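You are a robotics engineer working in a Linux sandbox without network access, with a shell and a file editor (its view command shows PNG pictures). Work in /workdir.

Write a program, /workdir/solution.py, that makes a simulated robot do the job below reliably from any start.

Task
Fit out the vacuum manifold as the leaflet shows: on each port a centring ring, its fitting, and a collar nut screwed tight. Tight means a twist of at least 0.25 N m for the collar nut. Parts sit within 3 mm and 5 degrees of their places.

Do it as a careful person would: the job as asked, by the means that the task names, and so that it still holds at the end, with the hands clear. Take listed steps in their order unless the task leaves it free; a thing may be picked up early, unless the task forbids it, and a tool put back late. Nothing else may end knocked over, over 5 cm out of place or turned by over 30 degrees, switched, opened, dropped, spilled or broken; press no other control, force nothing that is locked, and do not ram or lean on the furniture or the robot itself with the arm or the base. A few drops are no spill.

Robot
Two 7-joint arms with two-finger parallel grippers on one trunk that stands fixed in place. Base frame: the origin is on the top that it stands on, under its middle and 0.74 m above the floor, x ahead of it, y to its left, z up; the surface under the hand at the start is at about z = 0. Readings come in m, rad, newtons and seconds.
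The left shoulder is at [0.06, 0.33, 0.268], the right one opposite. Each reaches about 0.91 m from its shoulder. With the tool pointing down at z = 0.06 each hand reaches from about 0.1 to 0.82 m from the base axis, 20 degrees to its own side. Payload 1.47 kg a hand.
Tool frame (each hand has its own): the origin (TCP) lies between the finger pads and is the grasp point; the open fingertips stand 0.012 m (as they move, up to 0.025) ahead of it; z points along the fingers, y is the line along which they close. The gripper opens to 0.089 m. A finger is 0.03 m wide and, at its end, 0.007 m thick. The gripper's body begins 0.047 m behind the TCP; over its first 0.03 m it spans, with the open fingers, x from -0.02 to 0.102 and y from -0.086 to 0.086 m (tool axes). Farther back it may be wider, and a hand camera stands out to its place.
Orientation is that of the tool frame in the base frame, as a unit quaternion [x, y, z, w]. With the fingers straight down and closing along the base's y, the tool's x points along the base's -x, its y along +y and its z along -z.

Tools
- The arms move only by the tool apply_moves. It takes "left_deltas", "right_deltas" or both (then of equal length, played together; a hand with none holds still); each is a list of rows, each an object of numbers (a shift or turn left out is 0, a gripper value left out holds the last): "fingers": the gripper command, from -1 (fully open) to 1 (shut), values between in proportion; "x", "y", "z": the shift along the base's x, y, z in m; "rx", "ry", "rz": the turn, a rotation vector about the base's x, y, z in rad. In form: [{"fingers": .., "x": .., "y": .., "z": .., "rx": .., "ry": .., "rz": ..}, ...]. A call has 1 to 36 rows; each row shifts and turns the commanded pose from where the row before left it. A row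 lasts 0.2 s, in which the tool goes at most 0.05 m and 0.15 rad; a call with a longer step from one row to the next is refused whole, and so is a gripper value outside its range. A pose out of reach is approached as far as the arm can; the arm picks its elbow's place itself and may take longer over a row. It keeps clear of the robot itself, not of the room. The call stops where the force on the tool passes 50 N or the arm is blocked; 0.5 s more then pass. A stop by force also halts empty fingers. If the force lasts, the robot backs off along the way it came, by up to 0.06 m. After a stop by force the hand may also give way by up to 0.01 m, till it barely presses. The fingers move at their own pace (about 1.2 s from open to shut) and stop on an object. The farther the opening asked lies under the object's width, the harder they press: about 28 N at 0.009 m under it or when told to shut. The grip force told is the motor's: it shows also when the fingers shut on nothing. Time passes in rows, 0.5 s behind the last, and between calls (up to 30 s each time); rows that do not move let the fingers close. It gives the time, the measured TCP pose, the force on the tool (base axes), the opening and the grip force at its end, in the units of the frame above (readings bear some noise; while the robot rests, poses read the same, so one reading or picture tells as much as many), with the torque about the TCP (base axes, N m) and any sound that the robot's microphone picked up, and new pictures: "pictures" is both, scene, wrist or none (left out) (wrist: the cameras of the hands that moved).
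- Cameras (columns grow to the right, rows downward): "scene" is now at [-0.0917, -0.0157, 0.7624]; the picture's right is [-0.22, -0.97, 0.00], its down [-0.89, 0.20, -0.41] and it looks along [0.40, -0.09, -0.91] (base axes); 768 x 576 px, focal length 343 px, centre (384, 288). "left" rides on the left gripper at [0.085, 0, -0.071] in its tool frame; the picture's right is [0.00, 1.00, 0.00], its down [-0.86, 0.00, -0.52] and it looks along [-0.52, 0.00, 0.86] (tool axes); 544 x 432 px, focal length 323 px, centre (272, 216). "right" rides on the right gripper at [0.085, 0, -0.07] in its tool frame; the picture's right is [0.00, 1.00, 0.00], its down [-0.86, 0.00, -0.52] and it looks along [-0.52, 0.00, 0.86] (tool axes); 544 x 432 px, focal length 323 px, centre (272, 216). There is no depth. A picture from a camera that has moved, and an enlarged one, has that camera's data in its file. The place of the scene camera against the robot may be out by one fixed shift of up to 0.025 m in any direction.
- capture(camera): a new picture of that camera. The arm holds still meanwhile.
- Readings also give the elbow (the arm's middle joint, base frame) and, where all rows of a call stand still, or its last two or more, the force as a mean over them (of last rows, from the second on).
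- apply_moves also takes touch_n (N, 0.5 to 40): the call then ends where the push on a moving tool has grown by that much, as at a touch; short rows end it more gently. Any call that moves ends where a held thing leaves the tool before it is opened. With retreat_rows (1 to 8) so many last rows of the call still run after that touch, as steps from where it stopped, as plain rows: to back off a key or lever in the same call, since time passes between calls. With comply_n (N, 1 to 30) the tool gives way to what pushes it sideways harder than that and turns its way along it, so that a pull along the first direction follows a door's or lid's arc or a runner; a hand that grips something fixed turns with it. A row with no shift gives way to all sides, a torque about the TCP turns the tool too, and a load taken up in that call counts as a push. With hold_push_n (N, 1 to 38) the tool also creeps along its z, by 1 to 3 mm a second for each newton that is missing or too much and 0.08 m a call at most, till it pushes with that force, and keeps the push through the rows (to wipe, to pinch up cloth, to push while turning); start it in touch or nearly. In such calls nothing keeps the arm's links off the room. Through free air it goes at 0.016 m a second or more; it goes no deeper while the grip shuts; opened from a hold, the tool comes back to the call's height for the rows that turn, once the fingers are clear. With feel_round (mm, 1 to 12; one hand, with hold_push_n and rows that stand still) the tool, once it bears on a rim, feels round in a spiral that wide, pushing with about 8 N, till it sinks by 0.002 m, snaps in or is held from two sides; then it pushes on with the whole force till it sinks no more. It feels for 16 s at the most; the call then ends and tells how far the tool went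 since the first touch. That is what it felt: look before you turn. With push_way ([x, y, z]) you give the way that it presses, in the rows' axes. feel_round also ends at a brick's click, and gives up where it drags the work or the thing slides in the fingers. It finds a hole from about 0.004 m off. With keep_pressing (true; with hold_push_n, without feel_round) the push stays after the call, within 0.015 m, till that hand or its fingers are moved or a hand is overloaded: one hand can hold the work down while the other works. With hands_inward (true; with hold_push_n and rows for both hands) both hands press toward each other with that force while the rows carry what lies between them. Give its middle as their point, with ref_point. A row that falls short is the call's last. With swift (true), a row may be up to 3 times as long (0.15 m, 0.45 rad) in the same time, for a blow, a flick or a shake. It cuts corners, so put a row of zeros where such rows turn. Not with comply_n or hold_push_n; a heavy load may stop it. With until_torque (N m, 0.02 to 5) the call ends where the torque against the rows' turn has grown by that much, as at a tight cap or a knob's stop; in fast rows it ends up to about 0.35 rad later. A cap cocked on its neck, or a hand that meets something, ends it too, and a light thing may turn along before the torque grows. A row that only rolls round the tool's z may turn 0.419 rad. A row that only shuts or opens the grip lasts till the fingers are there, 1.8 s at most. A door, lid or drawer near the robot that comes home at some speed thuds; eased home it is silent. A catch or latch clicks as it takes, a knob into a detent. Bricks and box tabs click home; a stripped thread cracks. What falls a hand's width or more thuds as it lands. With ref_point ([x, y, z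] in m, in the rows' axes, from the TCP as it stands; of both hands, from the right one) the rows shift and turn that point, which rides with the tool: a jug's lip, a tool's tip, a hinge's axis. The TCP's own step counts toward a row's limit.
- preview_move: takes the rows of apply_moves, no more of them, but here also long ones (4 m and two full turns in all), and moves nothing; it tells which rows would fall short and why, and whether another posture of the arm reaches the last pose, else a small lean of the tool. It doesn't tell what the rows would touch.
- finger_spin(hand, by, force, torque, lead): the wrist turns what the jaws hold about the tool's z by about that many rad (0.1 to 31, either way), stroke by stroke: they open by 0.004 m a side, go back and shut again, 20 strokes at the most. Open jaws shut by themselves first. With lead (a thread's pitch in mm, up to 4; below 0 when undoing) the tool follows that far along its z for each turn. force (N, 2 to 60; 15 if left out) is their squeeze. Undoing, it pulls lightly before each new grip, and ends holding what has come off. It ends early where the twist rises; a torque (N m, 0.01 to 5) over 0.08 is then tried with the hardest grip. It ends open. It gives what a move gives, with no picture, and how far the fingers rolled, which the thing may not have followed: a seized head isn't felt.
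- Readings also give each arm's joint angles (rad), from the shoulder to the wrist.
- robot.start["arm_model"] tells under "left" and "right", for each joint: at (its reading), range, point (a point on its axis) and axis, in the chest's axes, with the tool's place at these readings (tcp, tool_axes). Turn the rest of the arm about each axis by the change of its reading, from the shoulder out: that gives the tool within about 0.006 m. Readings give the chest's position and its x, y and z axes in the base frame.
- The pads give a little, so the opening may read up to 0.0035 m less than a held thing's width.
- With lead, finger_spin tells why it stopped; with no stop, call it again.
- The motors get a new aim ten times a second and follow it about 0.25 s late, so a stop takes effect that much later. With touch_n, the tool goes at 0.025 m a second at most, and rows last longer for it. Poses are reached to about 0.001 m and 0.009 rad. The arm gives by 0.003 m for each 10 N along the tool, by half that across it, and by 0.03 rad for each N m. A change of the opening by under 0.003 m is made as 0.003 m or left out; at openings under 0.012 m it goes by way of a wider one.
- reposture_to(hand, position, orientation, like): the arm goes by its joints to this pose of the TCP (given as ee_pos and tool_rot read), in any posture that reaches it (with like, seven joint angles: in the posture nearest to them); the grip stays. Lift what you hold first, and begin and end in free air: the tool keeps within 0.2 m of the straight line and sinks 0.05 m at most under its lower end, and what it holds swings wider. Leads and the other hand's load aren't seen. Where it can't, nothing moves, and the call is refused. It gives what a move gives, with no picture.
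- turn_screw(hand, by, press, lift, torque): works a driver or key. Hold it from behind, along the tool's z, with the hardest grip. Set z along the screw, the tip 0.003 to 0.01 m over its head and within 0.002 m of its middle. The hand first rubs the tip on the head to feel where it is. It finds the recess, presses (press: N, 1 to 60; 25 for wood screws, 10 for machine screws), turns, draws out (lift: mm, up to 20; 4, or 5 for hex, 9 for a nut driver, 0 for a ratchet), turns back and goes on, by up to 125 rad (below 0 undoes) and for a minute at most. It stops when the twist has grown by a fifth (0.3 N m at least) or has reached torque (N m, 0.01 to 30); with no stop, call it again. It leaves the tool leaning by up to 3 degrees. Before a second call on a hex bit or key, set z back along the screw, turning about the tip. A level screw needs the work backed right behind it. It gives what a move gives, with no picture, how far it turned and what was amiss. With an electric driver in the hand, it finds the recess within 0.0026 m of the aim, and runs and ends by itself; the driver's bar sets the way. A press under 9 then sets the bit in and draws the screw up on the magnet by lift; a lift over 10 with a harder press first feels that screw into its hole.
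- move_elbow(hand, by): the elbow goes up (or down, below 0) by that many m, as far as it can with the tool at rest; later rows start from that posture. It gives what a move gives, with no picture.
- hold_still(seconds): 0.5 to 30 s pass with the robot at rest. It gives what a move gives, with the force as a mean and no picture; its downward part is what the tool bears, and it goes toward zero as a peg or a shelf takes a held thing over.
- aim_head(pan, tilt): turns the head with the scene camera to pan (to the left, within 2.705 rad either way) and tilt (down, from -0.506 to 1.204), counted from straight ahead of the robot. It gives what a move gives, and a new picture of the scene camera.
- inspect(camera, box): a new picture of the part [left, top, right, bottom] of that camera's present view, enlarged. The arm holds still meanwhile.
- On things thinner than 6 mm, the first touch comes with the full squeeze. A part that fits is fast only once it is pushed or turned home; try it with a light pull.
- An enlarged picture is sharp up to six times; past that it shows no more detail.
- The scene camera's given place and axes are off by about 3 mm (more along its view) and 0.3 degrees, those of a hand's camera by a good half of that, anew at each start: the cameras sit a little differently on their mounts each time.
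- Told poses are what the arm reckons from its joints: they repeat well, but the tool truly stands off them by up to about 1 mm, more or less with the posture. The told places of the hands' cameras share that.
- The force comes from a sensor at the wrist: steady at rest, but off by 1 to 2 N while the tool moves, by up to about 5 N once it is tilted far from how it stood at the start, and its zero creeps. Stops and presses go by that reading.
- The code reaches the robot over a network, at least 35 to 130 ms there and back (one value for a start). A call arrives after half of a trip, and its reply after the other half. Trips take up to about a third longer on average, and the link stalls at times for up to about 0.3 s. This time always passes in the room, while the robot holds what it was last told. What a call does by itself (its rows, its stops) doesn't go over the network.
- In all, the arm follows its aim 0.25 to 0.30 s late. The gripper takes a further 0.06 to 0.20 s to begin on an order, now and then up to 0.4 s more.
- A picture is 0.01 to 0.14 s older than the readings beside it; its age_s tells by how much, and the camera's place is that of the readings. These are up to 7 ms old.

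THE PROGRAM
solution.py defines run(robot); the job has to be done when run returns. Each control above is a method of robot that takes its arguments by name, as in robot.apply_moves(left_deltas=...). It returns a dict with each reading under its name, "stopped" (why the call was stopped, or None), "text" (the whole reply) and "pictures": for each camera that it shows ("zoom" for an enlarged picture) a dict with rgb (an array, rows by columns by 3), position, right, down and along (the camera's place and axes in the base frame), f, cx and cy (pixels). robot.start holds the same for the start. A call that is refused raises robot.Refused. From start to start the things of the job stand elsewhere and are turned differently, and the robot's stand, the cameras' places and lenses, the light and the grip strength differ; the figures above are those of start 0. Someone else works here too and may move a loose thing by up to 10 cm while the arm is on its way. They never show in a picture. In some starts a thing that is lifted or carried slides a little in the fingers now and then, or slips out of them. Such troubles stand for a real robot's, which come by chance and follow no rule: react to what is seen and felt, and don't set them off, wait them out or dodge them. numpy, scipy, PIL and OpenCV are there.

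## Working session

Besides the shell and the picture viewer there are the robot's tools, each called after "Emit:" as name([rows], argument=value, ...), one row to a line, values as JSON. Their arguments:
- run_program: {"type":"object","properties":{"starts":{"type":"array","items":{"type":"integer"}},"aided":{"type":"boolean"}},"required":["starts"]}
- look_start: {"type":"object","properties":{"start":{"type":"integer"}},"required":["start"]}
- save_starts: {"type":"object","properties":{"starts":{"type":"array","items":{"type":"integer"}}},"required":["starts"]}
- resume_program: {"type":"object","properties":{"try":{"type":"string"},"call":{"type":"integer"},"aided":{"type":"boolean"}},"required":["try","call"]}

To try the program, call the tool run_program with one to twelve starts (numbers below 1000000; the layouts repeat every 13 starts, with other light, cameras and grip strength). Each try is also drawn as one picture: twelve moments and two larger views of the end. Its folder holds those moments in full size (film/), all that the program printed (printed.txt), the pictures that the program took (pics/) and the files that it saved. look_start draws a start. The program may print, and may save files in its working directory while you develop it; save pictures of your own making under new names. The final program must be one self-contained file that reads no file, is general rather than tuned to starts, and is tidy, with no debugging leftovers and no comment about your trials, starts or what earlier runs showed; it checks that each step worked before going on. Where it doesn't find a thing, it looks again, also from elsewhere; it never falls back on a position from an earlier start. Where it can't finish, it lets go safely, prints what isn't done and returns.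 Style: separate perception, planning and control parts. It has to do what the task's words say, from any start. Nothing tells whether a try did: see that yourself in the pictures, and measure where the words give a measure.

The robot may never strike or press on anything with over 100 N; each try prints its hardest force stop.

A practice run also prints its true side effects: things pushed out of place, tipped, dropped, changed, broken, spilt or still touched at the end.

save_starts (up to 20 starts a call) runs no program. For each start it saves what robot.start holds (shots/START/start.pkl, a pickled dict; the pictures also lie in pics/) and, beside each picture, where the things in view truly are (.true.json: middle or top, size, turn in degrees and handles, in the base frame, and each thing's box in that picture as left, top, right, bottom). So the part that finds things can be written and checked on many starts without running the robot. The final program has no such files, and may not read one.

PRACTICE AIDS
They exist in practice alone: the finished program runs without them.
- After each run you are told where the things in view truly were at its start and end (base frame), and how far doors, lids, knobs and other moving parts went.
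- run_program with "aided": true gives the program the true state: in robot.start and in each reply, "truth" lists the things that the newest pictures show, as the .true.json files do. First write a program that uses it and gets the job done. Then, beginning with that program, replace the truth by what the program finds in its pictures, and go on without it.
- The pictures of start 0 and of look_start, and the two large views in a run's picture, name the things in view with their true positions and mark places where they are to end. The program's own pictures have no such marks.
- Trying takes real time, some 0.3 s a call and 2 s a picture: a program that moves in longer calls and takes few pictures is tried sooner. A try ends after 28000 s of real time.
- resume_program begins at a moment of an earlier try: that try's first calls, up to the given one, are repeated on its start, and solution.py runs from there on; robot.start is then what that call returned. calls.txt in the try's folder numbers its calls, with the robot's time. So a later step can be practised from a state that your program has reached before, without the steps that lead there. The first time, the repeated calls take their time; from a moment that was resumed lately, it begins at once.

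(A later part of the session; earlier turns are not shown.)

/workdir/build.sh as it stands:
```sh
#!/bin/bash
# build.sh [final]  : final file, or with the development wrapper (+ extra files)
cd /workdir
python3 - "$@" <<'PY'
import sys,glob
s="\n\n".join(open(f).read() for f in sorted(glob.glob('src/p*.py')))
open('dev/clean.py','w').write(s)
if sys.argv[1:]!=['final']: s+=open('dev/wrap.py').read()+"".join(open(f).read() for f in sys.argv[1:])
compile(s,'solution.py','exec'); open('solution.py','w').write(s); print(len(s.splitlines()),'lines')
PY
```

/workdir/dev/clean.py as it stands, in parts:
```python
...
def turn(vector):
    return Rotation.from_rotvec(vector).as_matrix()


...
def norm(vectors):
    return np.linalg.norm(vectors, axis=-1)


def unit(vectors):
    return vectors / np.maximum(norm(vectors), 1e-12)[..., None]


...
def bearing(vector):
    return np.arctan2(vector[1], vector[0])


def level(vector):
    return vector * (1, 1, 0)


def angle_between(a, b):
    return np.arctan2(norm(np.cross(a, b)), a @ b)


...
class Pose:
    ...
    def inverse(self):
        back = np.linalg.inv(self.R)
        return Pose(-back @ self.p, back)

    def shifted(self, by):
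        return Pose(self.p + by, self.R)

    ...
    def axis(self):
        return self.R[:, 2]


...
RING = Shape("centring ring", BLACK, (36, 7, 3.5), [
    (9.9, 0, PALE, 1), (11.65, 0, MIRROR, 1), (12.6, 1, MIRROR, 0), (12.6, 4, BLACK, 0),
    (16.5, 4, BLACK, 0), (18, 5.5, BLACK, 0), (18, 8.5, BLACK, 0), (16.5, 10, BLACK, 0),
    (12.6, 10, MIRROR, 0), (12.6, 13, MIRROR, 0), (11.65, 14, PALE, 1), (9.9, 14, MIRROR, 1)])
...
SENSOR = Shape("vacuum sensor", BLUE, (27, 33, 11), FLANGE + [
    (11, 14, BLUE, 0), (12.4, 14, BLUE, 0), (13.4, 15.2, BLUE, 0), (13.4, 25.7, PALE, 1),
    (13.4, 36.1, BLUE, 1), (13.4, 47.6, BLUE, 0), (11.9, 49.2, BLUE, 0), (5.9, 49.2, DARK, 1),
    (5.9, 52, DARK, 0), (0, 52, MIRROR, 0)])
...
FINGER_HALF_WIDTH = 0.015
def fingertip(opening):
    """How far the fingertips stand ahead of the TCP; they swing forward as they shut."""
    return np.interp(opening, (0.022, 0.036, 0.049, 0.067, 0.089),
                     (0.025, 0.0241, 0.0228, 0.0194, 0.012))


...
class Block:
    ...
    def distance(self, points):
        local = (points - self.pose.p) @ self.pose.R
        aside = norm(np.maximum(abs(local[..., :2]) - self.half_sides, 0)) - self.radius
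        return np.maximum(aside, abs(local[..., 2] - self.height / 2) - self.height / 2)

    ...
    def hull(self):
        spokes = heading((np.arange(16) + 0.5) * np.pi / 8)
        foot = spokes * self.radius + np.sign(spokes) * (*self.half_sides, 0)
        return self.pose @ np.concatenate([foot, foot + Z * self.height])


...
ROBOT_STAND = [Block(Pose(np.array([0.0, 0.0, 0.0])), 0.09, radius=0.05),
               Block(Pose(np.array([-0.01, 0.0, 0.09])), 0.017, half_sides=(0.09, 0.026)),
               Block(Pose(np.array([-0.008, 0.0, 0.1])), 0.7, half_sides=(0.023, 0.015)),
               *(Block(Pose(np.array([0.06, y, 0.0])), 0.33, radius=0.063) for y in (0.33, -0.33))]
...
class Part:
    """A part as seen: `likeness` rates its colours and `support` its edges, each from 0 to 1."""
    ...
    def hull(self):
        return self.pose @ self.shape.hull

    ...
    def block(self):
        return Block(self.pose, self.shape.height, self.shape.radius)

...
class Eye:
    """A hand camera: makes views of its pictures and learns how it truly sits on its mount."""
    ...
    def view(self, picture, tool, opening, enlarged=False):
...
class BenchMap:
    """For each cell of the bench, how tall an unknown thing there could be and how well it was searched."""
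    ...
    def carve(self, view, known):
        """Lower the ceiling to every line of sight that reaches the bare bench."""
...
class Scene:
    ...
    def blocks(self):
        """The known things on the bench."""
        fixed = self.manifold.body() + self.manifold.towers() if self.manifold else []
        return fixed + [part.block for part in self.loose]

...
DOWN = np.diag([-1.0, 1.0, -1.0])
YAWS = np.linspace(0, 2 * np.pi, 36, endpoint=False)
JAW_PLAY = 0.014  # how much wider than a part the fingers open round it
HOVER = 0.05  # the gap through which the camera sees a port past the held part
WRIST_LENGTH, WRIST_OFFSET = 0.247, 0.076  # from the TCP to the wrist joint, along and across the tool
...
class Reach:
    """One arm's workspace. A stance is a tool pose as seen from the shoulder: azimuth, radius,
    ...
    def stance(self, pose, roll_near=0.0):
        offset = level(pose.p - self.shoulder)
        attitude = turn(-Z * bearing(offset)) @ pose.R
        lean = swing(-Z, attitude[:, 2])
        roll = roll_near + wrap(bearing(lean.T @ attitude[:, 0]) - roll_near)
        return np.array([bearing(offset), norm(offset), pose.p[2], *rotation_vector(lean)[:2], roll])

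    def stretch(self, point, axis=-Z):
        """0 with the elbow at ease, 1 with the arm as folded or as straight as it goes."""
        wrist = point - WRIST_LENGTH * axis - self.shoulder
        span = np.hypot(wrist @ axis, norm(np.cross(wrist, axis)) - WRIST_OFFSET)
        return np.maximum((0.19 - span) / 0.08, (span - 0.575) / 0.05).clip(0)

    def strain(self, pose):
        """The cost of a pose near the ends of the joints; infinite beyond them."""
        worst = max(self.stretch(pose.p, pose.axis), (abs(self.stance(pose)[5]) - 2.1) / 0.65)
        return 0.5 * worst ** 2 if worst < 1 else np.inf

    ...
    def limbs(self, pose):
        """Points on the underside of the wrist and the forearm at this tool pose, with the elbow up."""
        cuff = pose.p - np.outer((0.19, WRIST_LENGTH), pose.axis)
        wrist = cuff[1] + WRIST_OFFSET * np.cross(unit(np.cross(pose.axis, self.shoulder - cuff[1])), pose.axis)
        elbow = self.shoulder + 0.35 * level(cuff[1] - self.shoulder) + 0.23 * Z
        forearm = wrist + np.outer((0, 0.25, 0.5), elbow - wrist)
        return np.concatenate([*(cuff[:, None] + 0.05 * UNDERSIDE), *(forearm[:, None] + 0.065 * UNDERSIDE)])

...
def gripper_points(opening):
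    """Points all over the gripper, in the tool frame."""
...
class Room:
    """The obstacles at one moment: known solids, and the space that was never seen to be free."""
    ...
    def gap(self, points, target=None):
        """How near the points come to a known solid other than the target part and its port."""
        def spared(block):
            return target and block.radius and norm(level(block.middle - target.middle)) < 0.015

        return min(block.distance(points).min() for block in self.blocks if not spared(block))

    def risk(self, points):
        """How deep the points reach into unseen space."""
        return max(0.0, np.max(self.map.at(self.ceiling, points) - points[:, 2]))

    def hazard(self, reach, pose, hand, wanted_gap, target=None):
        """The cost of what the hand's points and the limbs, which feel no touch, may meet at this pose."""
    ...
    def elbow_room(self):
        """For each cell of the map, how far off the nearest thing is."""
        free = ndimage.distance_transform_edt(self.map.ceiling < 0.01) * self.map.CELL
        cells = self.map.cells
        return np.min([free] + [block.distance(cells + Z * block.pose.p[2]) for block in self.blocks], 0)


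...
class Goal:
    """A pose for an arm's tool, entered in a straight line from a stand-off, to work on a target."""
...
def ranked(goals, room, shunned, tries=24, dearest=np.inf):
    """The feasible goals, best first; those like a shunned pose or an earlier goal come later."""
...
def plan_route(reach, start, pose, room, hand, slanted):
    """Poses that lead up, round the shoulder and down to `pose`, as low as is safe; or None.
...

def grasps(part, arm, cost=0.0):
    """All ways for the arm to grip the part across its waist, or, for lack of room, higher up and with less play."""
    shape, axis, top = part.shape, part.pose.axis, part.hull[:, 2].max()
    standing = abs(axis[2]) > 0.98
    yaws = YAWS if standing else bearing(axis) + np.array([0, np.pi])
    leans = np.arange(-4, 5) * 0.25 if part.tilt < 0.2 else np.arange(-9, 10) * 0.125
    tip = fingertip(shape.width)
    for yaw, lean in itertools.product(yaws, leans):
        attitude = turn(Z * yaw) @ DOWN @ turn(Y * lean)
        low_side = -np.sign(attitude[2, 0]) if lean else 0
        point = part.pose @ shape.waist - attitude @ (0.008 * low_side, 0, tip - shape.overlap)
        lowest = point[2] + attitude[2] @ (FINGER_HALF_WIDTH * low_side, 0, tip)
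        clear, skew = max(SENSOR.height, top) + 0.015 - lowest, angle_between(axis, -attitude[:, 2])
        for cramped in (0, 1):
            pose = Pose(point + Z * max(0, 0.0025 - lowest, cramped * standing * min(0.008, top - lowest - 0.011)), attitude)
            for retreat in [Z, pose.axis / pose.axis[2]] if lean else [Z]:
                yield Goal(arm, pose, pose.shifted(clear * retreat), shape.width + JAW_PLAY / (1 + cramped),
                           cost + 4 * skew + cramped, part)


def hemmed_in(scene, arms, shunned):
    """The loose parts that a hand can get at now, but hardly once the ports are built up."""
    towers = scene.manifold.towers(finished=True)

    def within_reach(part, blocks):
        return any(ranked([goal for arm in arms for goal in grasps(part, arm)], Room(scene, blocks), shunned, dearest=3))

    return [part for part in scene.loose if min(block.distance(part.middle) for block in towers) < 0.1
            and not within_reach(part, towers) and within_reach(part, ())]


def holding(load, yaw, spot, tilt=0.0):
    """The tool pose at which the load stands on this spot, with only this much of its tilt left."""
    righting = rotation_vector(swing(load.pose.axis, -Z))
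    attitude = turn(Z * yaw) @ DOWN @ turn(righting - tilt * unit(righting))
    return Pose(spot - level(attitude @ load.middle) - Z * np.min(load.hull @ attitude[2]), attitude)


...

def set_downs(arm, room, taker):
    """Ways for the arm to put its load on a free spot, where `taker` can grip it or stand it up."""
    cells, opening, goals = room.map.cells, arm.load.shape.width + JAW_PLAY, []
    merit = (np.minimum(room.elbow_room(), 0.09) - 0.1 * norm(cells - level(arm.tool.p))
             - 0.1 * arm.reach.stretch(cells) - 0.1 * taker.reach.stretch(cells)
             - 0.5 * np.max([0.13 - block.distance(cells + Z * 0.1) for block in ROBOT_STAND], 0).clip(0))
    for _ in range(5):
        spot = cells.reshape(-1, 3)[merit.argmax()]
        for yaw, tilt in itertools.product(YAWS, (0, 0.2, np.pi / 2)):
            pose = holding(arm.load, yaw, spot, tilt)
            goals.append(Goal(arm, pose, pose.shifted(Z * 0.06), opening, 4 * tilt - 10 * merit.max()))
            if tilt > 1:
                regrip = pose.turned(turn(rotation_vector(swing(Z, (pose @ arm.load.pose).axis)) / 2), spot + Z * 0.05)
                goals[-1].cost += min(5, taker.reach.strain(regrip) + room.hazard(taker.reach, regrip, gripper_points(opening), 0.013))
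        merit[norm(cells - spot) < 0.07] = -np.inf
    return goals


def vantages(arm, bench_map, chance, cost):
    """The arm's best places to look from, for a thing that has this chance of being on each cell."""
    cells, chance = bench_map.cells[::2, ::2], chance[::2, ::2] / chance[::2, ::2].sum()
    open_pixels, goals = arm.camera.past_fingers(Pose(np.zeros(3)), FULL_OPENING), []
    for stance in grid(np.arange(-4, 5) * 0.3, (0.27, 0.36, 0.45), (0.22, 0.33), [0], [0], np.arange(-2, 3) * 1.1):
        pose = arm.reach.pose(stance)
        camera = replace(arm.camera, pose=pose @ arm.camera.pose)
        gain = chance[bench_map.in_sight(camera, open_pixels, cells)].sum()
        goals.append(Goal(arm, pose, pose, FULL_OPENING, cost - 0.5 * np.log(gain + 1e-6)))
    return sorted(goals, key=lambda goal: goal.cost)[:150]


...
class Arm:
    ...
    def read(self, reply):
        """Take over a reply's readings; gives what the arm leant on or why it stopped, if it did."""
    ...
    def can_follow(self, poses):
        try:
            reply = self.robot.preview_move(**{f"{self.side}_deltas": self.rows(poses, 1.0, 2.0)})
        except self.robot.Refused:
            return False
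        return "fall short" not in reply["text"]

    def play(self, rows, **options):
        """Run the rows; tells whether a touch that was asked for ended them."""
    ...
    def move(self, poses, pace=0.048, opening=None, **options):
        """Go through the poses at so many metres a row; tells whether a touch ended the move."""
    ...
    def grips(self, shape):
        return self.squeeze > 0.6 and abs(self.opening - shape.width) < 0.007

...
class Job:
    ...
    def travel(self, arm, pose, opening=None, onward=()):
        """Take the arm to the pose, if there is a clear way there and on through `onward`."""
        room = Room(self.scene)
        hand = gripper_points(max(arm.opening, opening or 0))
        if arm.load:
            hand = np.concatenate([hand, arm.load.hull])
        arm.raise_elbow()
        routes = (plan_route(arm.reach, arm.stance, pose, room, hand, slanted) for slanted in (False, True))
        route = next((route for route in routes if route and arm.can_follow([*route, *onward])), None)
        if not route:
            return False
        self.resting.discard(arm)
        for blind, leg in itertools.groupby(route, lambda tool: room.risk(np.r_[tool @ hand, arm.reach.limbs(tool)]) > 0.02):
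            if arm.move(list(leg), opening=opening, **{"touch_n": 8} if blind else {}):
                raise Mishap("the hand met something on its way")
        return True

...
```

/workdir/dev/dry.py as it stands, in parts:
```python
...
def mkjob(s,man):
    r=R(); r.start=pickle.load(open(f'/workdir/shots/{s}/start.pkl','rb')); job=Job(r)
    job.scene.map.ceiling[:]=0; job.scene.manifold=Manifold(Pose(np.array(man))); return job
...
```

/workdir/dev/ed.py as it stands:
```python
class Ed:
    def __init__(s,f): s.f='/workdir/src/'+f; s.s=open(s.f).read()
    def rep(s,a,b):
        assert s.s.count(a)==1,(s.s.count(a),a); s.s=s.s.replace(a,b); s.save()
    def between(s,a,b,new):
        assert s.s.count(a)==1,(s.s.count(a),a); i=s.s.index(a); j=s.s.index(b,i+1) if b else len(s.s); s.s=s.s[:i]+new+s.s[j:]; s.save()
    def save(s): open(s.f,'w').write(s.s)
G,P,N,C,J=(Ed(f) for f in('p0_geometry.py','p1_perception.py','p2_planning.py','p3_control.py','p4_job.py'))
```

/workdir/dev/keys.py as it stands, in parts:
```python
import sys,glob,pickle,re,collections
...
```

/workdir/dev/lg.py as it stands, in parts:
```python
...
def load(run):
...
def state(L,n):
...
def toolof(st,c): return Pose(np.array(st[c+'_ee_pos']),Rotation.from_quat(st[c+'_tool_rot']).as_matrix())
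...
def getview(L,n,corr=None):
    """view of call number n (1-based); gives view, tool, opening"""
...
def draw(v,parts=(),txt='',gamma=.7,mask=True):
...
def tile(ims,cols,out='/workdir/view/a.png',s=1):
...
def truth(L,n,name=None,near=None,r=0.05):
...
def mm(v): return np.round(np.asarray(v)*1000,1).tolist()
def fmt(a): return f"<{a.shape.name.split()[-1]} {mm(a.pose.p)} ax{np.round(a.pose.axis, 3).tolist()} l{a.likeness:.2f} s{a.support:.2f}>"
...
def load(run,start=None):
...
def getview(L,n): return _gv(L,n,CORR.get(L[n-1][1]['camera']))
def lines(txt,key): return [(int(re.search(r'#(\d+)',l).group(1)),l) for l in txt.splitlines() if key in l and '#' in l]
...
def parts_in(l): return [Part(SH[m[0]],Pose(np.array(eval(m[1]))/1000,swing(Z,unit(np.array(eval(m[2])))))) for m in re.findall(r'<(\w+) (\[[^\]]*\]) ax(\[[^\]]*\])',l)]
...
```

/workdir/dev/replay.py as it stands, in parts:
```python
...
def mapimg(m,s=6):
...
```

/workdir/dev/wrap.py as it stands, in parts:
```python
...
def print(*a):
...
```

View /workdir/view/a.png

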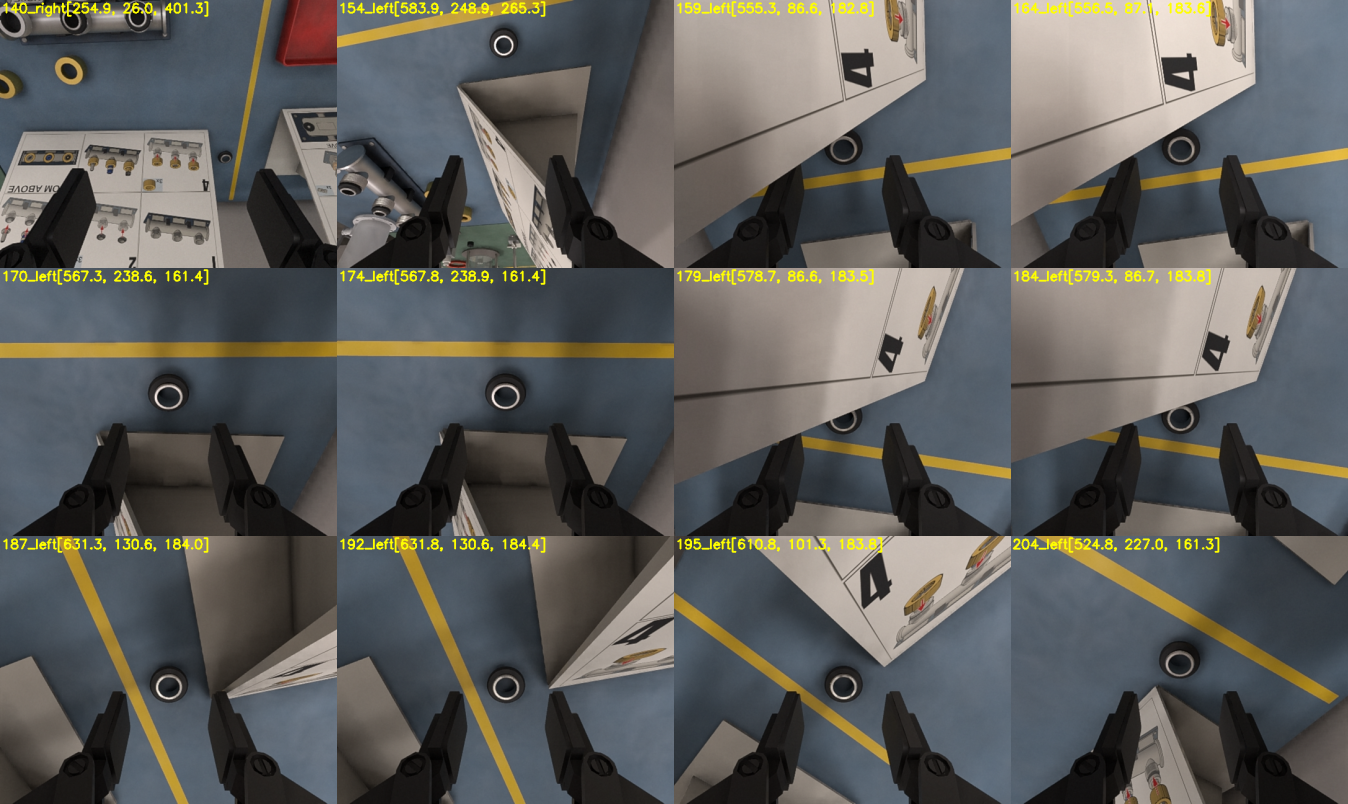

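```bash
cd /workdir && bash dev/tr.sh 25 33 262 322; cat > /tmp/a.py <<'E'
exec(open('/workdir/dev/lg.py').read())
for s,a,b in ((33,270,322),(34,340,400)):
    st,L,txt=load(25,s)
    for n in range(a,b):
        name,k,r=L[n-1]
        if name=='apply_moves' and k.get('touch_n')==5 and r['stopped']:
            side='left' if 'left_deltas' in k else 'right'; rows=k[side+'_deltas']
            t0=toolof(state(L,n-1),side); t=toolof(r,side); goal=t0.p+[sum(x.get(c,0) for x in rows) for c in 'xyz']
            hand=t@gripper_points(r[side+'_opening'])
            print(s,n,side,'short',mm(goal-t.p),'axis',t.axis.round(2),'x',t.R[:,0].round(2),'F',r[side+'_ft_force'],'F0',state(L,n-1)[side+'_ft_force'],'M',r[side+'_moment'],'low',mm(hand[:,2].min()),'op',r[side+'_opening'],r['stopped'][:40])
E
python3 /tmp/a.py
```

```text
262 grip left <ring [395,-67,-0.0] l0.99 s1.00> -> True tcp[396,-67,27] F[-0.3,0.2,0.8] op0.0328 sq3.1 held<ring [395,-66,0.0] ax[0.0,-0.00,1.0]>
263 > put_on 0
265 go left [260,-17,99] st[-1.05,0.4,0.1,0.0,0.0,-1.05] c0.00> 
266 find_held <pose [259,-17,153]> <ring [0.6,0.0,27] ax[0.0,0.0,-1.0]> 0.0328 -> <ring [-0.2,0.5,27] ax[0.0,0.0,-1.0] l1.00 s0.99> 
266 line_up 0 <port [259,-18,60]> -> <port [259,-18,60] l0.97 s0.92> 
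271 lower_onto <port [259,-18,60] l0.97 s0.92> -> True tcp[259,-18,100] F[1.4,-1.8,2.6] op0.0324 sq2.2 held<ring [259,-18,73] ax[-0.00,0.00,1.0]>
274 uppermost 0 -> <ring [260,-17,71] ax[-0.00,-0.00,1.0] l0.99 s0.99> home[259,-18]
274 > pick_up [<plug [380,74,19] ax[0.31,-0.93,-0.14] l0.92 s0.85>]
277 go left [390,45,31] st[-0.71,0.44,0.03,0.19,0.32,-0.54] c5.40> 
279 look  -> . -ring
~the hand met something on its way down.
284 > pick_up [<plug [381,72,18] ax[0.31,-0.94,-0.10] l0.92 s0.85>]
291 go right [390,45,30] st[0.85,0.5,0.03,0.22,-0.13,1.04] c6.01> 
~the hand met something on its way down.
296 > pick_up [<plug [380,73,18] ax[0.31,-0.94,-0.11] l0.92 s0.85>]
299 go right [392,38,30] st[0.84,0.5,0.03,-0.22,0.12,1.05] c7.77> 
~the hand met something on its way down.
306 > pick_up [<plug [380,74,18] ax[0.30,-0.94,-0.12] l0.92 s0.85>]
309 go right [391,38,30] st[0.84,0.5,0.03,-0.22,0.12,-2.09] c7.81> 
~the hand met something on its way down.
316 > pick_up [<plug [381,73,18] ax[0.30,-0.94,-0.10] l0.92 s0.85>]
318 go right [389,47,29] st[0.85,0.5,0.03,0.11,-0.06,-2.11] c6.21> 
~the hand met something on its way down.
33 281 left short [0.0, 0.4, -10.0] axis [-0.12  0.34 -0.93] x [ 0.3  -0.88 -0.36] F [-0.1, 0.2, 1.0] F0 [0.1, 0.0, 0.4] M [0.0, -0.05, -0.01] low 13.3 op 0.0396 stopped in row 2 (left hand): the force 
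33 294 right short [0.5, 0.0, -7.9] axis [-0.08  0.24 -0.97] x [-0.32  0.92  0.25] F [-0.7, -1.0, 1.1] F0 [-0.4, -0.5, 0.6] M [0.09, -0.17, -0.02] low 11.5 op 0.04 stopped in row 3 (right hand): the force
33 303 right short [-0.1, -0.7, -10.4] axis [ 0.08 -0.23 -0.97] x [-0.3   0.92 -0.25] F [-0.2, -0.3, 2.5] F0 [0.2, 0.1, -0.3] M [0.16, -0.09, 0.05] low 13.5 op 0.04 stopped in row 2 (right hand): the force
33 313 right short [-0.1, -0.8, -7.5] axis [ 0.08 -0.24 -0.97] x [ 0.31 -0.92  0.25] F [0.2, -0.2, -0.3] F0 [0.3, -0.1, -0.1] M [0.03, 0.0, 0.02] low 11.4 op 0.04 stopped in row 3 (right hand): the force
34 347 right short [-0.5, -0.4, -13.3] axis [-0.12 -0.21 -0.97] x [ 0.51  0.83 -0.24] F [-0.9, -0.4, 0.7] F0 [-0.6, -0.2, 0.4] M [0.08, -0.15, 0.03] low 16.5 op 0.0317 stopped in row 2 (right hand): the force
34 393 right short [-0.3, -0.1, -7.5] axis [ 0.01  0.58 -0.81] x [-0.01 -0.81 -0.58] F [-1.3, -0.6, 0.7] F0 [-1.2, -0.3, 0.3] M [0.06, -0.2, -0.07] low 10.3 op 0.0295 stopped in row 3 (right hand): the force
```

```bash
cd /workdir && cat > /tmp/a.py <<'E'
exec(open('/workdir/dev/lg.py').read())
ims=[]
for s,ns in ((33,(281,294,303)),(34,(347,393))):
    st,L,txt=load(25,s)
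    for n in ns:
        part=[parts_in(l) for k,l in lines(txt,' confirm ') if k<n][-1][0]
        a=max(j for j in range(n) if L[j-1][0]=='capture'); b=min(j for j in range(n,n+9) if L[j-1][0]=='capture')
        print(s,n,fmt(part),mm(part.middle),truth(L,a,near=part.middle,r=0.08),truth(L,b,near=part.middle,r=0.08), L[n-1][2]['stopped'])
        v,t,o=getview(L,a); ims.append(draw(v,[part],str(a)))
tile(ims,3,s=0.8)
E
python3 /tmp/a.py
```

```text
33 281 <plug [380.9, 74.3, 19.2] ax[0.314, -0.938, -0.145] l1.00 s1.00> [388.3, 52.2, 15.8] [('vent plug', [0.389, 0.052, 0.016], 97), ('collar nut', [0.435, 0.047, 0.026], 131)] [('vent plug', [0.389, 0.052, 0.016], 97), ('collar nut', [0.435, 0.047, 0.026], 132)] stopped in row 2 (left hand): the force on the tool changed by as much as was asked; the commanded pose now lies on the row's line, as far along as the tool got
33 294 <plug [381.2, 72.9, 18.6] ax[0.317, -0.942, -0.108] l1.00 s1.00> [388.7, 50.8, 16.1] [('vent plug', [0.389, 0.052, 0.016], 97), ('collar nut', [0.435, 0.047, 0.026], 132)] [('vent plug', [0.389, 0.052, 0.016], 97), ('collar nut', [0.436, 0.047, 0.027], 130)] stopped in row 3 (right hand): the force on the tool changed by as much as was asked; the commanded pose now lies on the row's line, as far along as the tool got
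33 303 <plug [380.6, 73.4, 18.7] ax[0.31, -0.943, -0.118] l1.00 s1.00> [387.9, 51.2, 15.9] [('vent plug', [0.389, 0.052, 0.016], 97), ('collar nut', [0.436, 0.047, 0.027], 130)] [('vent plug', [0.389, 0.052, 0.016], 97), ('collar nut', [0.437, 0.045, 0.027], 129)] stopped in row 2 (right hand): the force on the tool changed by as much as was asked; the commanded pose now lies on the row's line, as far along as the tool got
34 347 <nozzle [403.0, -320.7, 19.2] ax[0.505, 0.826, -0.252] l1.00 s1.00> [415.1, -300.9, 13.2] [('hose nozzle', [0.415, -0.3, 0.013], 104)] [('hose nozzle', [0.413, -0.3, 0.068], 105)] stopped in row 2 (right hand): the force on the tool changed by as much as was asked; the commanded pose now lies on the row's line, as far along as the tool got
34 393 <nozzle [389.3, -407.6, 19.6] ax[-0.01, -0.966, -0.258] l1.00 s1.00> [389.1, -430.8, 13.4] [('hose nozzle', [0.39, -0.43, 0.013], 104)] [('hose nozzle', [0.39, -0.429, 0.013], 104)] stopped in row 3 (right hand): the force on the tool changed by as much as was asked; the commanded pose now lies on the row's line, as far along as the tool got
```

View /workdir/view/a.png

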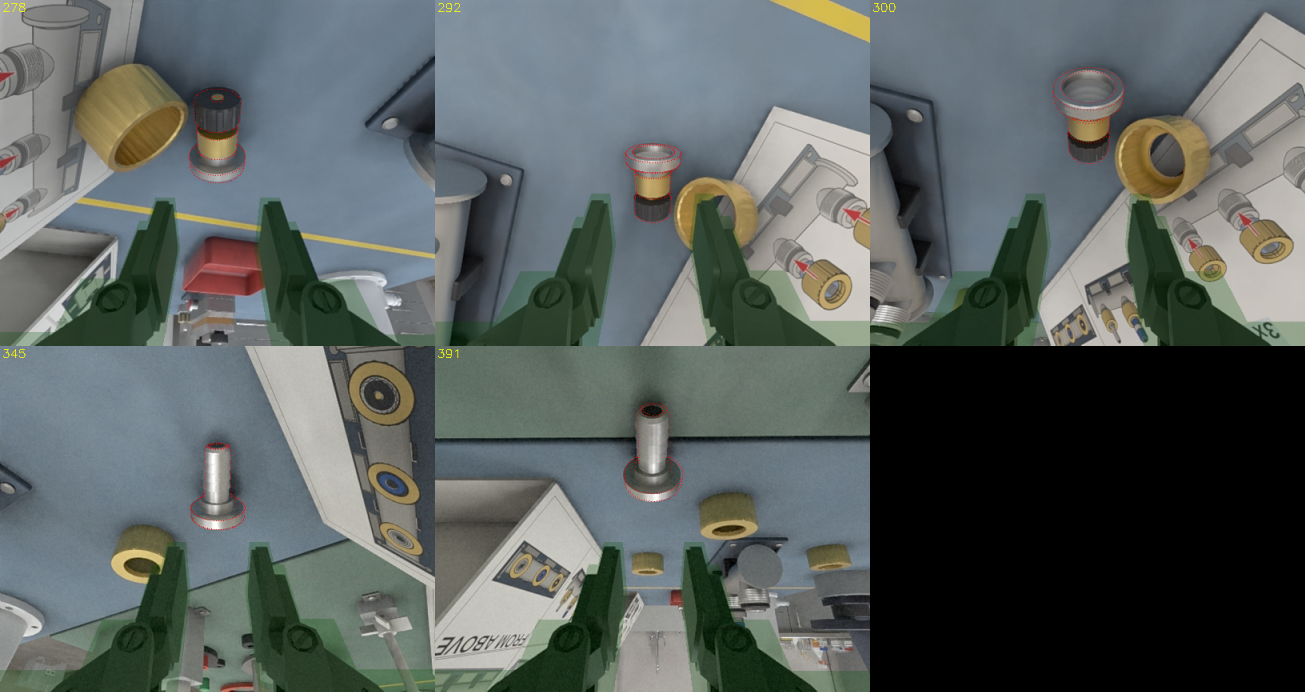

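```bash
cd /workdir && python3 dev/keys.py 25 | cut -c1-230 | head -20; cat dev/posture.py | head -30; cat dev/dry.py; cat dev/replay.py
```

```text
taken:  731 ['25:33', '25:34', '25:35', '25:38', '25:40']
N times; it has an f, cx and cy of its own:  703 ['25:33', '25:34', '25:35', '25:38', '25:40']
X hand out of reach, approached as far as the arm can: row N 184 ['25:33', '25:34', '25:35', '25:38', '25:40']
stopped in row N (X hand): the held thing X the tool; the commanded pose is now the measured one 13 ['25:29', '25:32', '25:34', '25:40']
heard: thud 10 ['25:31', '25:34', '25:35', '25:38', '25:40']
heard: thud, thud, thud, thud 1 ['25:29']
stopped in row N (X hand): the force on the tool changed by as much as was asked; the commanded pose now lies on the row's line, a 57 ['25:33', '25:34', '25:35', '25:38', '25:40']
heard: thud, thud 1 ['25:31']
the X forearm leant on something, up to N N:  7 ['25:31']
hardest press of base, trunk or arm so far: N N 265 ['25:31']
stops so far: N 265 ['25:31']
stopped in row N (X hand): the arm was blocked (forearm on something outside); the commanded pose is now the measured one 4 ['25:31']
X hand out of reach, approached as far as the arm can: row N (row N: the arm would meet the robot's body; short by N m and N rad) 1 ['25:31']
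X hand out of reach, approached as far as the arm can: row N (row N: the arm would meet the other arm; short by N m and N rad) 1 ['25:32']
heard: thud, thud, thud 1 ['25:32']
fingers rolled: N 16 ['25:35', '25:38', '25:40']
strokes: N 16 ['25:35', '25:38', '25:40']
exec(open('/workdir/dev/lg.py').read())
import collections
for d in sorted(sum((glob.glob(f'/workdir/runs/{int(r):03d}_start*') for r in sys.argv[1:]),[])):
    run,s=d.split('/')[-1].split('_start'); st,L,txt=load(run,s)
    out=''
    for side in ('left','right'):
        q=np.array([r[side+'_joint angles'] for n,k,r in L if n!='preview_move' and isinstance(r,dict) and side+'_joint angles' in r])
        out+=f" {side[0]} j1 {q[:,0].min():.1f}..{q[:,0].max():.1f} j3 {q[:,2].min():.1f}..{q[:,2].max():.1f}"
    why=collections.Counter(re.sub(r'.*\(row \d+: ([^;(]*).*',r'\1',l)[-22:] for l in txt.splitlines() if 'PREVIEW' in l)
    print(run,s,out,dict(why))
# planning smoke test: which bench places can be picked from, without the robot
exec(open('/workdir/dev/lg.py').read())
class R:
    class Refused(Exception): pass
def mkjob(s,man):
    r=R(); r.start=pickle.load(open(f'/workdir/shots/{s}/start.pkl','rb')); job=Job(r)
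    job.scene.map.ceiling[:]=0; job.scene.manifold=Manifold(Pose(np.array(man))); return job
if __name__=='__main__':
    job=mkjob(12,[0.26,-0.408,0]); p=Part(NUT,Pose(np.array([0.196,-0.421,0]))); job.scene.loose=[p]
    for stacks in ([PORT],[PORT,RING,SENSOR],[PORT,RING,SENSOR,NUT]):
        job.manifold.stacks=[stacks]*3; room=Room(job.scene)
        for a in job.arms:
            gs=list(grasps(p,a,0)); ok=[g for g in gs if np.isfinite(a.reach.strain(g.pose)+a.reach.strain(g.standoff))]
            hand=gripper_points(64); res=[]
            for g in ok:
                pts=(g.pose@hand+np.linspace(0,g.standoff.p-g.pose.p,4)[:,None]).reshape(-1,3)
                d=[b.distance(pts).min() for b in room.blocks]; d[5]=1; res.append((round(min(d)*1000,1),int(np.argmin(d)),np.round(a.reach.stance(g.pose)[3:],2).tolist()))
            print(len(stacks),a.side,len(gs),len(ok),sorted(res)[::-1][:3])
# replay the captures of a run into a scene's map
def replay_map(run,s,upto,watch=None):
    st,L,txt=load(run,s); m=BenchMap(); last=None
    for n in range(1,min(upto,len(L))+1):
        if L[n-1][0]=='capture':
            v,tool,op=getview(L,n); m.carve(v,[])
            if watch is not None:
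                c=m.at(m.ceiling,watch).round(2).tolist()
                if c!=last: print(n,c); last=c
    return m,L
def mapimg(m,s=6):
    im=cv2.applyColorMap((m.ceiling[::-1,::-1]/0.28*255).astype(np.uint8),cv2.COLORMAP_JET)[...,::-1]
    im=cv2.resize(im,None,fx=s,fy=s,interpolation=cv2.INTER_NEAREST).copy()
    for x in np.arange(0,0.81,0.2):
        for y in np.arange(-0.8,0.81,0.2): cv2.circle(im,(int((1.2-y)*100*s),int((1.0-x)*100*s)),2,(255,255,255),-1)
    return im
```

```bash
cd /workdir && cat > dev/fk.py <<'E'
def fk(st,side,q):
    m=st['arm_model'][side]; T=Pose(np.array(st['chest position'])); pts=[]
    for at,p,ax,qq in zip(m['at'],m['point'],m['axis'],q):
        p=np.array(p); pts.append(T@p); Rj=turn(np.array(ax)*(qq-at)); T=T@Pose(p-Rj@p,Rj)
    return np.array(pts+[T@np.array(m['tcp'])])
E
cat > /tmp/a.py <<'E'
exec(open('/workdir/dev/lg.py').read()); exec(open('/workdir/dev/fk.py').read())
st,L,txt=load(25,31)
for n in range(1,len(L)+1):
    name,k,r=L[n-1]
    if isinstance(r,dict) and any('leant' in x for x in r):
        key=[x for x in r if 'leant' in x][0]; side=key.split()[1]; t=toolof(r,side); P_=fk(st,side,r[side+'_joint angles'])
        re_=Reach(np.add(st["arm_model"][side]["point"][0], st["chest position"])); lim=re_.limbs(t).reshape(5,13,3)[:,7:].mean(1)
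        print(n,name,key,'st',re_.stance(t).round(2),'q',r[side+'_joint angles'],'\n   true',[np.round(p*1000).astype(int).tolist() for p in P_[3:]],'\n   model',[np.round(p*1000).astype(int).tolist() for p in lim[::-1]])
E
python3 /tmp/a.py; ls runs/025_start31/film
```

```text
240 apply_moves the left forearm leant on something, up to 74 N st [-1.32  0.32  0.05 -0.47 -1.03 -0.44] q [1.941, -1.56, -2.501, 2.833, -2.478, 0.183, -0.007] 
   true [[195, 592, 229], [185, 273, 83], [185, 273, 83], [164, 155, 111], [139, 22, 47]] 
   model [[107, 268, 342], [109, 253, 264], [112, 237, 186], [179, 241, 152], [170, 191, 128]]
241 apply_moves the left forearm leant on something, up to 39 N st [-1.3   0.32  0.09 -0.49 -1.01 -0.44] q [1.906, -1.449, -2.332, 2.939, -2.321, 0.187, 0.023] 
   true [[193, 596, 268], [191, 274, 130], [191, 274, 130], [169, 155, 157], [144, 23, 92]] 
   model [[107, 273, 357], [109, 260, 286], [110, 247, 215], [184, 242, 198], [175, 191, 174]]
254 apply_moves the left forearm leant on something, up to 37 N st [-1.3   0.32  0.03 -0.8  -0.78 -0.79] q [0.014, 0.897, 0.26, 2.67, -1.625, -0.838, -0.433] 
   true [[320, 313, 411], [244, 256, 73], [244, 256, 73], [213, 139, 93], [146, 22, 28]] 
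   model [[160, 262, 332], [175, 248, 250], [191, 235, 167], [257, 214, 135], [231, 170, 110]]
300 apply_moves the right forearm leant on something, up to 56 N st [ 1.32  0.34  0.08  0.45 -1.02  0.43] q [2.025, -1.553, -2.26, 2.866, -2.478, 0.279, 0.248] 
   true [[225, -576, 240], [207, -244, 128], [207, -244, 128], [168, -129, 150], [146, 3, 83]] 
   model [[105, -256, 352], [106, -238, 279], [108, -221, 205], [182, -215, 193], [174, -165, 168]]
301 apply_moves the right forearm leant on something, up to 11 N st [ 1.33  0.34  0.09  0.46 -1.03  0.42] q [2.028, -1.55, -2.248, 2.873, -2.45, 0.265, 0.248] 
   true [[226, -575, 241], [206, -243, 131], [206, -243, 131], [167, -129, 156], [142, 4, 91]] 
   model [[106, -256, 354], [107, -239, 281], [109, -223, 209], [183, -215, 197], [174, -164, 173]]
465 apply_moves the left forearm leant on something, up to 51 N st [-1.23  0.3   0.04 -0.71 -0.86 -0.69] q [-0.431, 0.915, 0.394, 2.852, -1.599, -0.651, -0.618] 
   true [[306, 421, 408], [201, 300, 96], [201, 300, 96], [204, 178, 109], [158, 51, 44]] 
   model [[143, 286, 341], [154, 277, 263], [166, 268, 184], [234, 260, 152], [216, 212, 127]]
570 apply_moves the left forearm leant on something, up to 57 N st [-1.32  0.32  0.05 -0.28 -1.09 -0.25] q [1.904, -1.548, -2.454, 2.883, -3.005, 0.271, 0.627] 
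   true [[187, 597, 234], [184, 272, 102], [184, 272, 102], [139, 158, 116], [139, 23, 51]] 
   model [[84, 263, 349], [82, 244, 275], [80, 225, 200], [139, 245, 157], [139, 194, 133]]
00_0s.png
01_36s.png
02_77s.png
03_122s.png
04_170s.png
05_237s.png
06_333s.png
07_460s.png
08_640s.png
09_757s.png
10_893s.png
11_1004s.png
```

```bash
cd /workdir && cat > /tmp/e.py <<'E'
exec(open('/workdir/dev/ed.py').read())
N.rep('''        """0 with the elbow at ease, 1 with the arm as folded or as straight as it goes."""''',
'''        """0 with the elbow at ease, 1 with the arm straight or as folded as it goes with the elbow up."""''')
N.rep("np.maximum((0.19 - span) / 0.08,","np.maximum((0.44 + 0.25 * axis[2] - span) / 0.08,")
N.between("def grasps(part","def hemmed_in",'''def kept_low(route, height, reach, room, hand):
    """The route begun at this height and raised only where it must be, so that a load has no long way to fall."""
    def lowered(pose):
        return pose.shifted(Z * min(0.0, height - pose.p[2]))

    def clear(pose):
        points = np.r_[pose @ hand, reach.limbs(pose)]
        return room.gap(points) > 0.02 and not room.risk(points - Z * 0.02)

    poses = []
    for pose, following in zip(route, route[1:]):
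        while height < following.p[2] and not clear(lowered(following)):
            height += 0.01
        poses.append(lowered(pose))
    return poses + route[-1:]


def righting_cost(axis, attitude):
    """The cost of getting a part with this axis upright once it is gripped in this attitude.

    The hand can lean less far toward its camera than away from it; what is then left takes further grips.
    """
    skew, most = angle_between(axis, -attitude[:, 2]), 1.05 if axis @ attitude[:, 0] > 0 else 0.7
    return 2 * min(skew, most) + 5 * np.ceil(max(0.0, skew - most - TOTTER) / LYING)


def grasps(part, arm, cost=0.0):
    """All ways for the arm to grip the part across its waist, or, for lack of room, higher up and with less play."""
    shape, axis, top = part.shape, part.pose.axis, part.hull[:, 2].max()
    standing, upright = abs(axis[2]) > 0.98, part.tilt < TOTTER
    yaws = YAWS if standing else bearing(axis) + np.array([0, np.pi])
    waist = part.pose @ (shape.waist if upright or not standing else 2 * shape.middle - shape.waist)
    width, tip = shape.width if upright else 2 * shape.radius, fingertip(shape.width)
    for yaw, lean in itertools.product(yaws, np.linspace(-1, 1, 9 if upright else 17)):
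        attitude = turn(Z * yaw) @ DOWN @ turn(Y * lean)
        point = waist + attitude @ (0.008 * np.sign(attitude[2, 0]) * bool(lean), 0, shape.overlap - tip)
        corners = np.array([(-FINGER_HALF_WIDTH, 0, tip), (FINGER_HALF_WIDTH, 0, tip)]) @ attitude.T
        point += axis * max(0.0, np.max((waist - point - corners) @ axis) - 0.016)  # clear of a fitting's flange
        lowest = point[2] + corners[:, 2].min()
        clear, effort = max(SENSOR.height, top) + 0.015 - lowest, 2 * abs(lean) + righting_cost(axis, attitude)
        for cramped in (0, 1):
            pose = Pose(point + Z * max(0, 0.0025 - lowest, cramped * standing * min(0.008, top - lowest - 0.011)), attitude)
            for retreat in [Z, pose.axis / pose.axis[2]] if lean else [Z]:
                yield Goal(arm, pose, pose.shifted(clear * retreat), width + JAW_PLAY / (1 + cramped),
                           cost + effort + cramped, part)


''')
N.rep("HOVER = 0.05 ","TOTTER, LYING = 0.2, 1.6  # tilts from which a part that is let go settles on its foot, and on its side\nHOVER = 0.05 ")
N.between("def set_downs","def vantages",'''def set_downs(arm, room, taker):
    """Ways for the arm to put its load on a free spot, where `taker` can grip it or stand it up."""
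    load, cells, goals = arm.load, room.map.cells, []
    opening = max(load.shape.width, arm.opening) + JAW_PLAY
    tilts = (0, TOTTER, LYING) if angle_between(load.pose.axis, -Z) > 0.7 else (0, TOTTER)
    merit = (np.minimum(room.elbow_room(), 0.09) - 0.1 * norm(cells - level(arm.tool.p))
             - 0.1 * arm.reach.stretch(cells) - 0.1 * taker.reach.stretch(cells)
             - 0.5 * np.max([0.13 - block.distance(cells + Z * 0.1) for block in ROBOT_STAND], 0).clip(0))

    def regrip_cost(pose):
        along = level((pose @ load.pose).axis)
        attitudes = (turn(unit(np.cross(Z, along)) * lean) @ turn(Z * bearing(side * along)) @ DOWN
                     for side, lean in ((1, 0.9), (-1, 0.6)))
        regrips = [Pose(pose @ load.middle - 0.01 * attitude[:, 2], attitude) for attitude in attitudes]
        return min(5, *(taker.reach.strain(regrip) + room.hazard(taker.reach, regrip.shifted(Z * 0.012), gripper_points(opening), 0.013)
                        for regrip in regrips))

    for _ in range(5):
        spot = cells.reshape(-1, 3)[merit.argmax()]
        for yaw, tilt in itertools.product(YAWS, tilts):
            pose = holding(load, yaw, spot, tilt)
            cost = 4 * tilt - 10 * merit.max() + (regrip_cost(pose) if tilt == LYING else 0)
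            goals.append(Goal(arm, pose, pose.shifted(Z * 0.06), opening, cost))
        merit[norm(cells - spot) < 0.07] = -np.inf
    return goals


''')
C.rep("self.squeeze > 0.6 and abs(self.opening - shape.width) < 0.007","self.squeeze > 0.6 and shape.width - 0.007 < self.opening < 2 * shape.radius + 0.007")
J.between("        routes = (plan_route(","        if not route:",'''        routes = filter(None, (plan_route(arm.reach, arm.stance, pose, room, hand, slanted) for slanted in (False, True)))
        if arm.load:
            routes = (way for route in routes for way in (kept_low(route, arm.aim.p[2], arm.reach, room, hand), route))
        route = next((route for route in routes if arm.can_follow([*route, *onward])), None)
''')
J.rep('''arm.move(list(leg), opening=opening, **{"touch_n": 8} if blind else {})''','''arm.move(list(leg), 0.024 if arm.load else 0.048, opening, **{"touch_n": 8} if blind else {})''')
E
python3 /tmp/e.py && bash build.sh && cat > /tmp/a.py <<'E'
exec(open('/workdir/dev/lg.py').read()); exec(open('/workdir/dev/replay.py').read())
__name__='x'; exec(open('/workdir/dev/dry.py').read())
job=mkjob(11,[0.26,-0.108,0]); job.scene.map=m=BenchMap(); mount=job.arms[0].camera.pose
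eye={'left':Eye(),'right':Eye()}; maps={}
for f in sorted(glob.glob('/workdir/runs/026_start102/pics/*t.png')):
    n=int(f.split('/')[-1][:3])
    if n==0 or n>175: continue
    j=json.load(open(f[:-3]+'json')); j['rgb']=cv2.imread(f)[...,::-1]
    tool=Pose(np.array(j['position']),np.c_[j['right'],j['down'],j['along']])@mount.inverse()
    v=eye[f.split('_')[-1][:-4]].view(j,tool,0.089 if n<61 or n==140 else 0.05); m.carve(v,[b.hull for b in job.scene.blocks()]); maps[n]=(copy.deepcopy(m),v)
pickle.dump(maps,open('/tmp/m102.pkl','wb'))
tile([mapimg(maps[n][0],8)[150:620,600:1100] for n in (140,154,174)],3,s=0.8)
for n in (140,154,174):
    job.scene.map=maps[n][0]; p=Part(RING,Pose(np.array([0.567,0.154,0]))); job.scene.loose=[p]; room=Room(job.scene); a=job.arms[0]
    for g in itertools.islice(ranked(list(grasps(p,a)),room,[]),6):
        print(n,a.reach.stance(g.pose)[3:].round(2),g.cost,round(room.risk(g.pose@gripper_points(g.opening)),3),round(room.risk(a.reach.limbs(g.pose)),3))
E
python3 /tmp/a.py
```

```text
1857 lines
140 [-0.25 -0.04  1.74] 1.0 0.159 0.015
140 [-0.25 -0.04 -1.41] 1.0 0.163 0.015
140 [-0.22 -0.12 -1.06] 1.0 0.163 0.022
140 [0.  0.  1.9] 0.0 0.15 0.056
140 [-0.22 -0.12  2.08] 1.0 0.177 0.022
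140 [-0.25 -0.04 -1.41] 1.0 0.163 0.015
154 [-0.25 -0.04 -1.41] 1.0 0.151 0.015
154 [-0.25 -0.04  1.74] 1.0 0.159 0.015
154 [-0.22 -0.12 -1.06] 1.0 0.162 0.022
154 [0.  0.  1.9] 0.0 0.15 0.056
154 [-0.25 -0.04 -1.41] 1.0 0.151 0.015
154 [-0.22 -0.12  2.08] 1.0 0.177 0.022
174 [-0.25 -0.04 -1.41] 1.0 0.151 0.015
174 [-0.25 -0.04  1.74] 1.0 0.159 0.015
174 [-0.22 -0.12 -1.06] 1.0 0.162 0.022
174 [0.  0.  1.9] 0.0 0.15 0.056
174 [-0.25 -0.04 -1.41] 1.0 0.151 0.015
174 [-0.22 -0.12  2.08] 1.0 0.177 0.022
```

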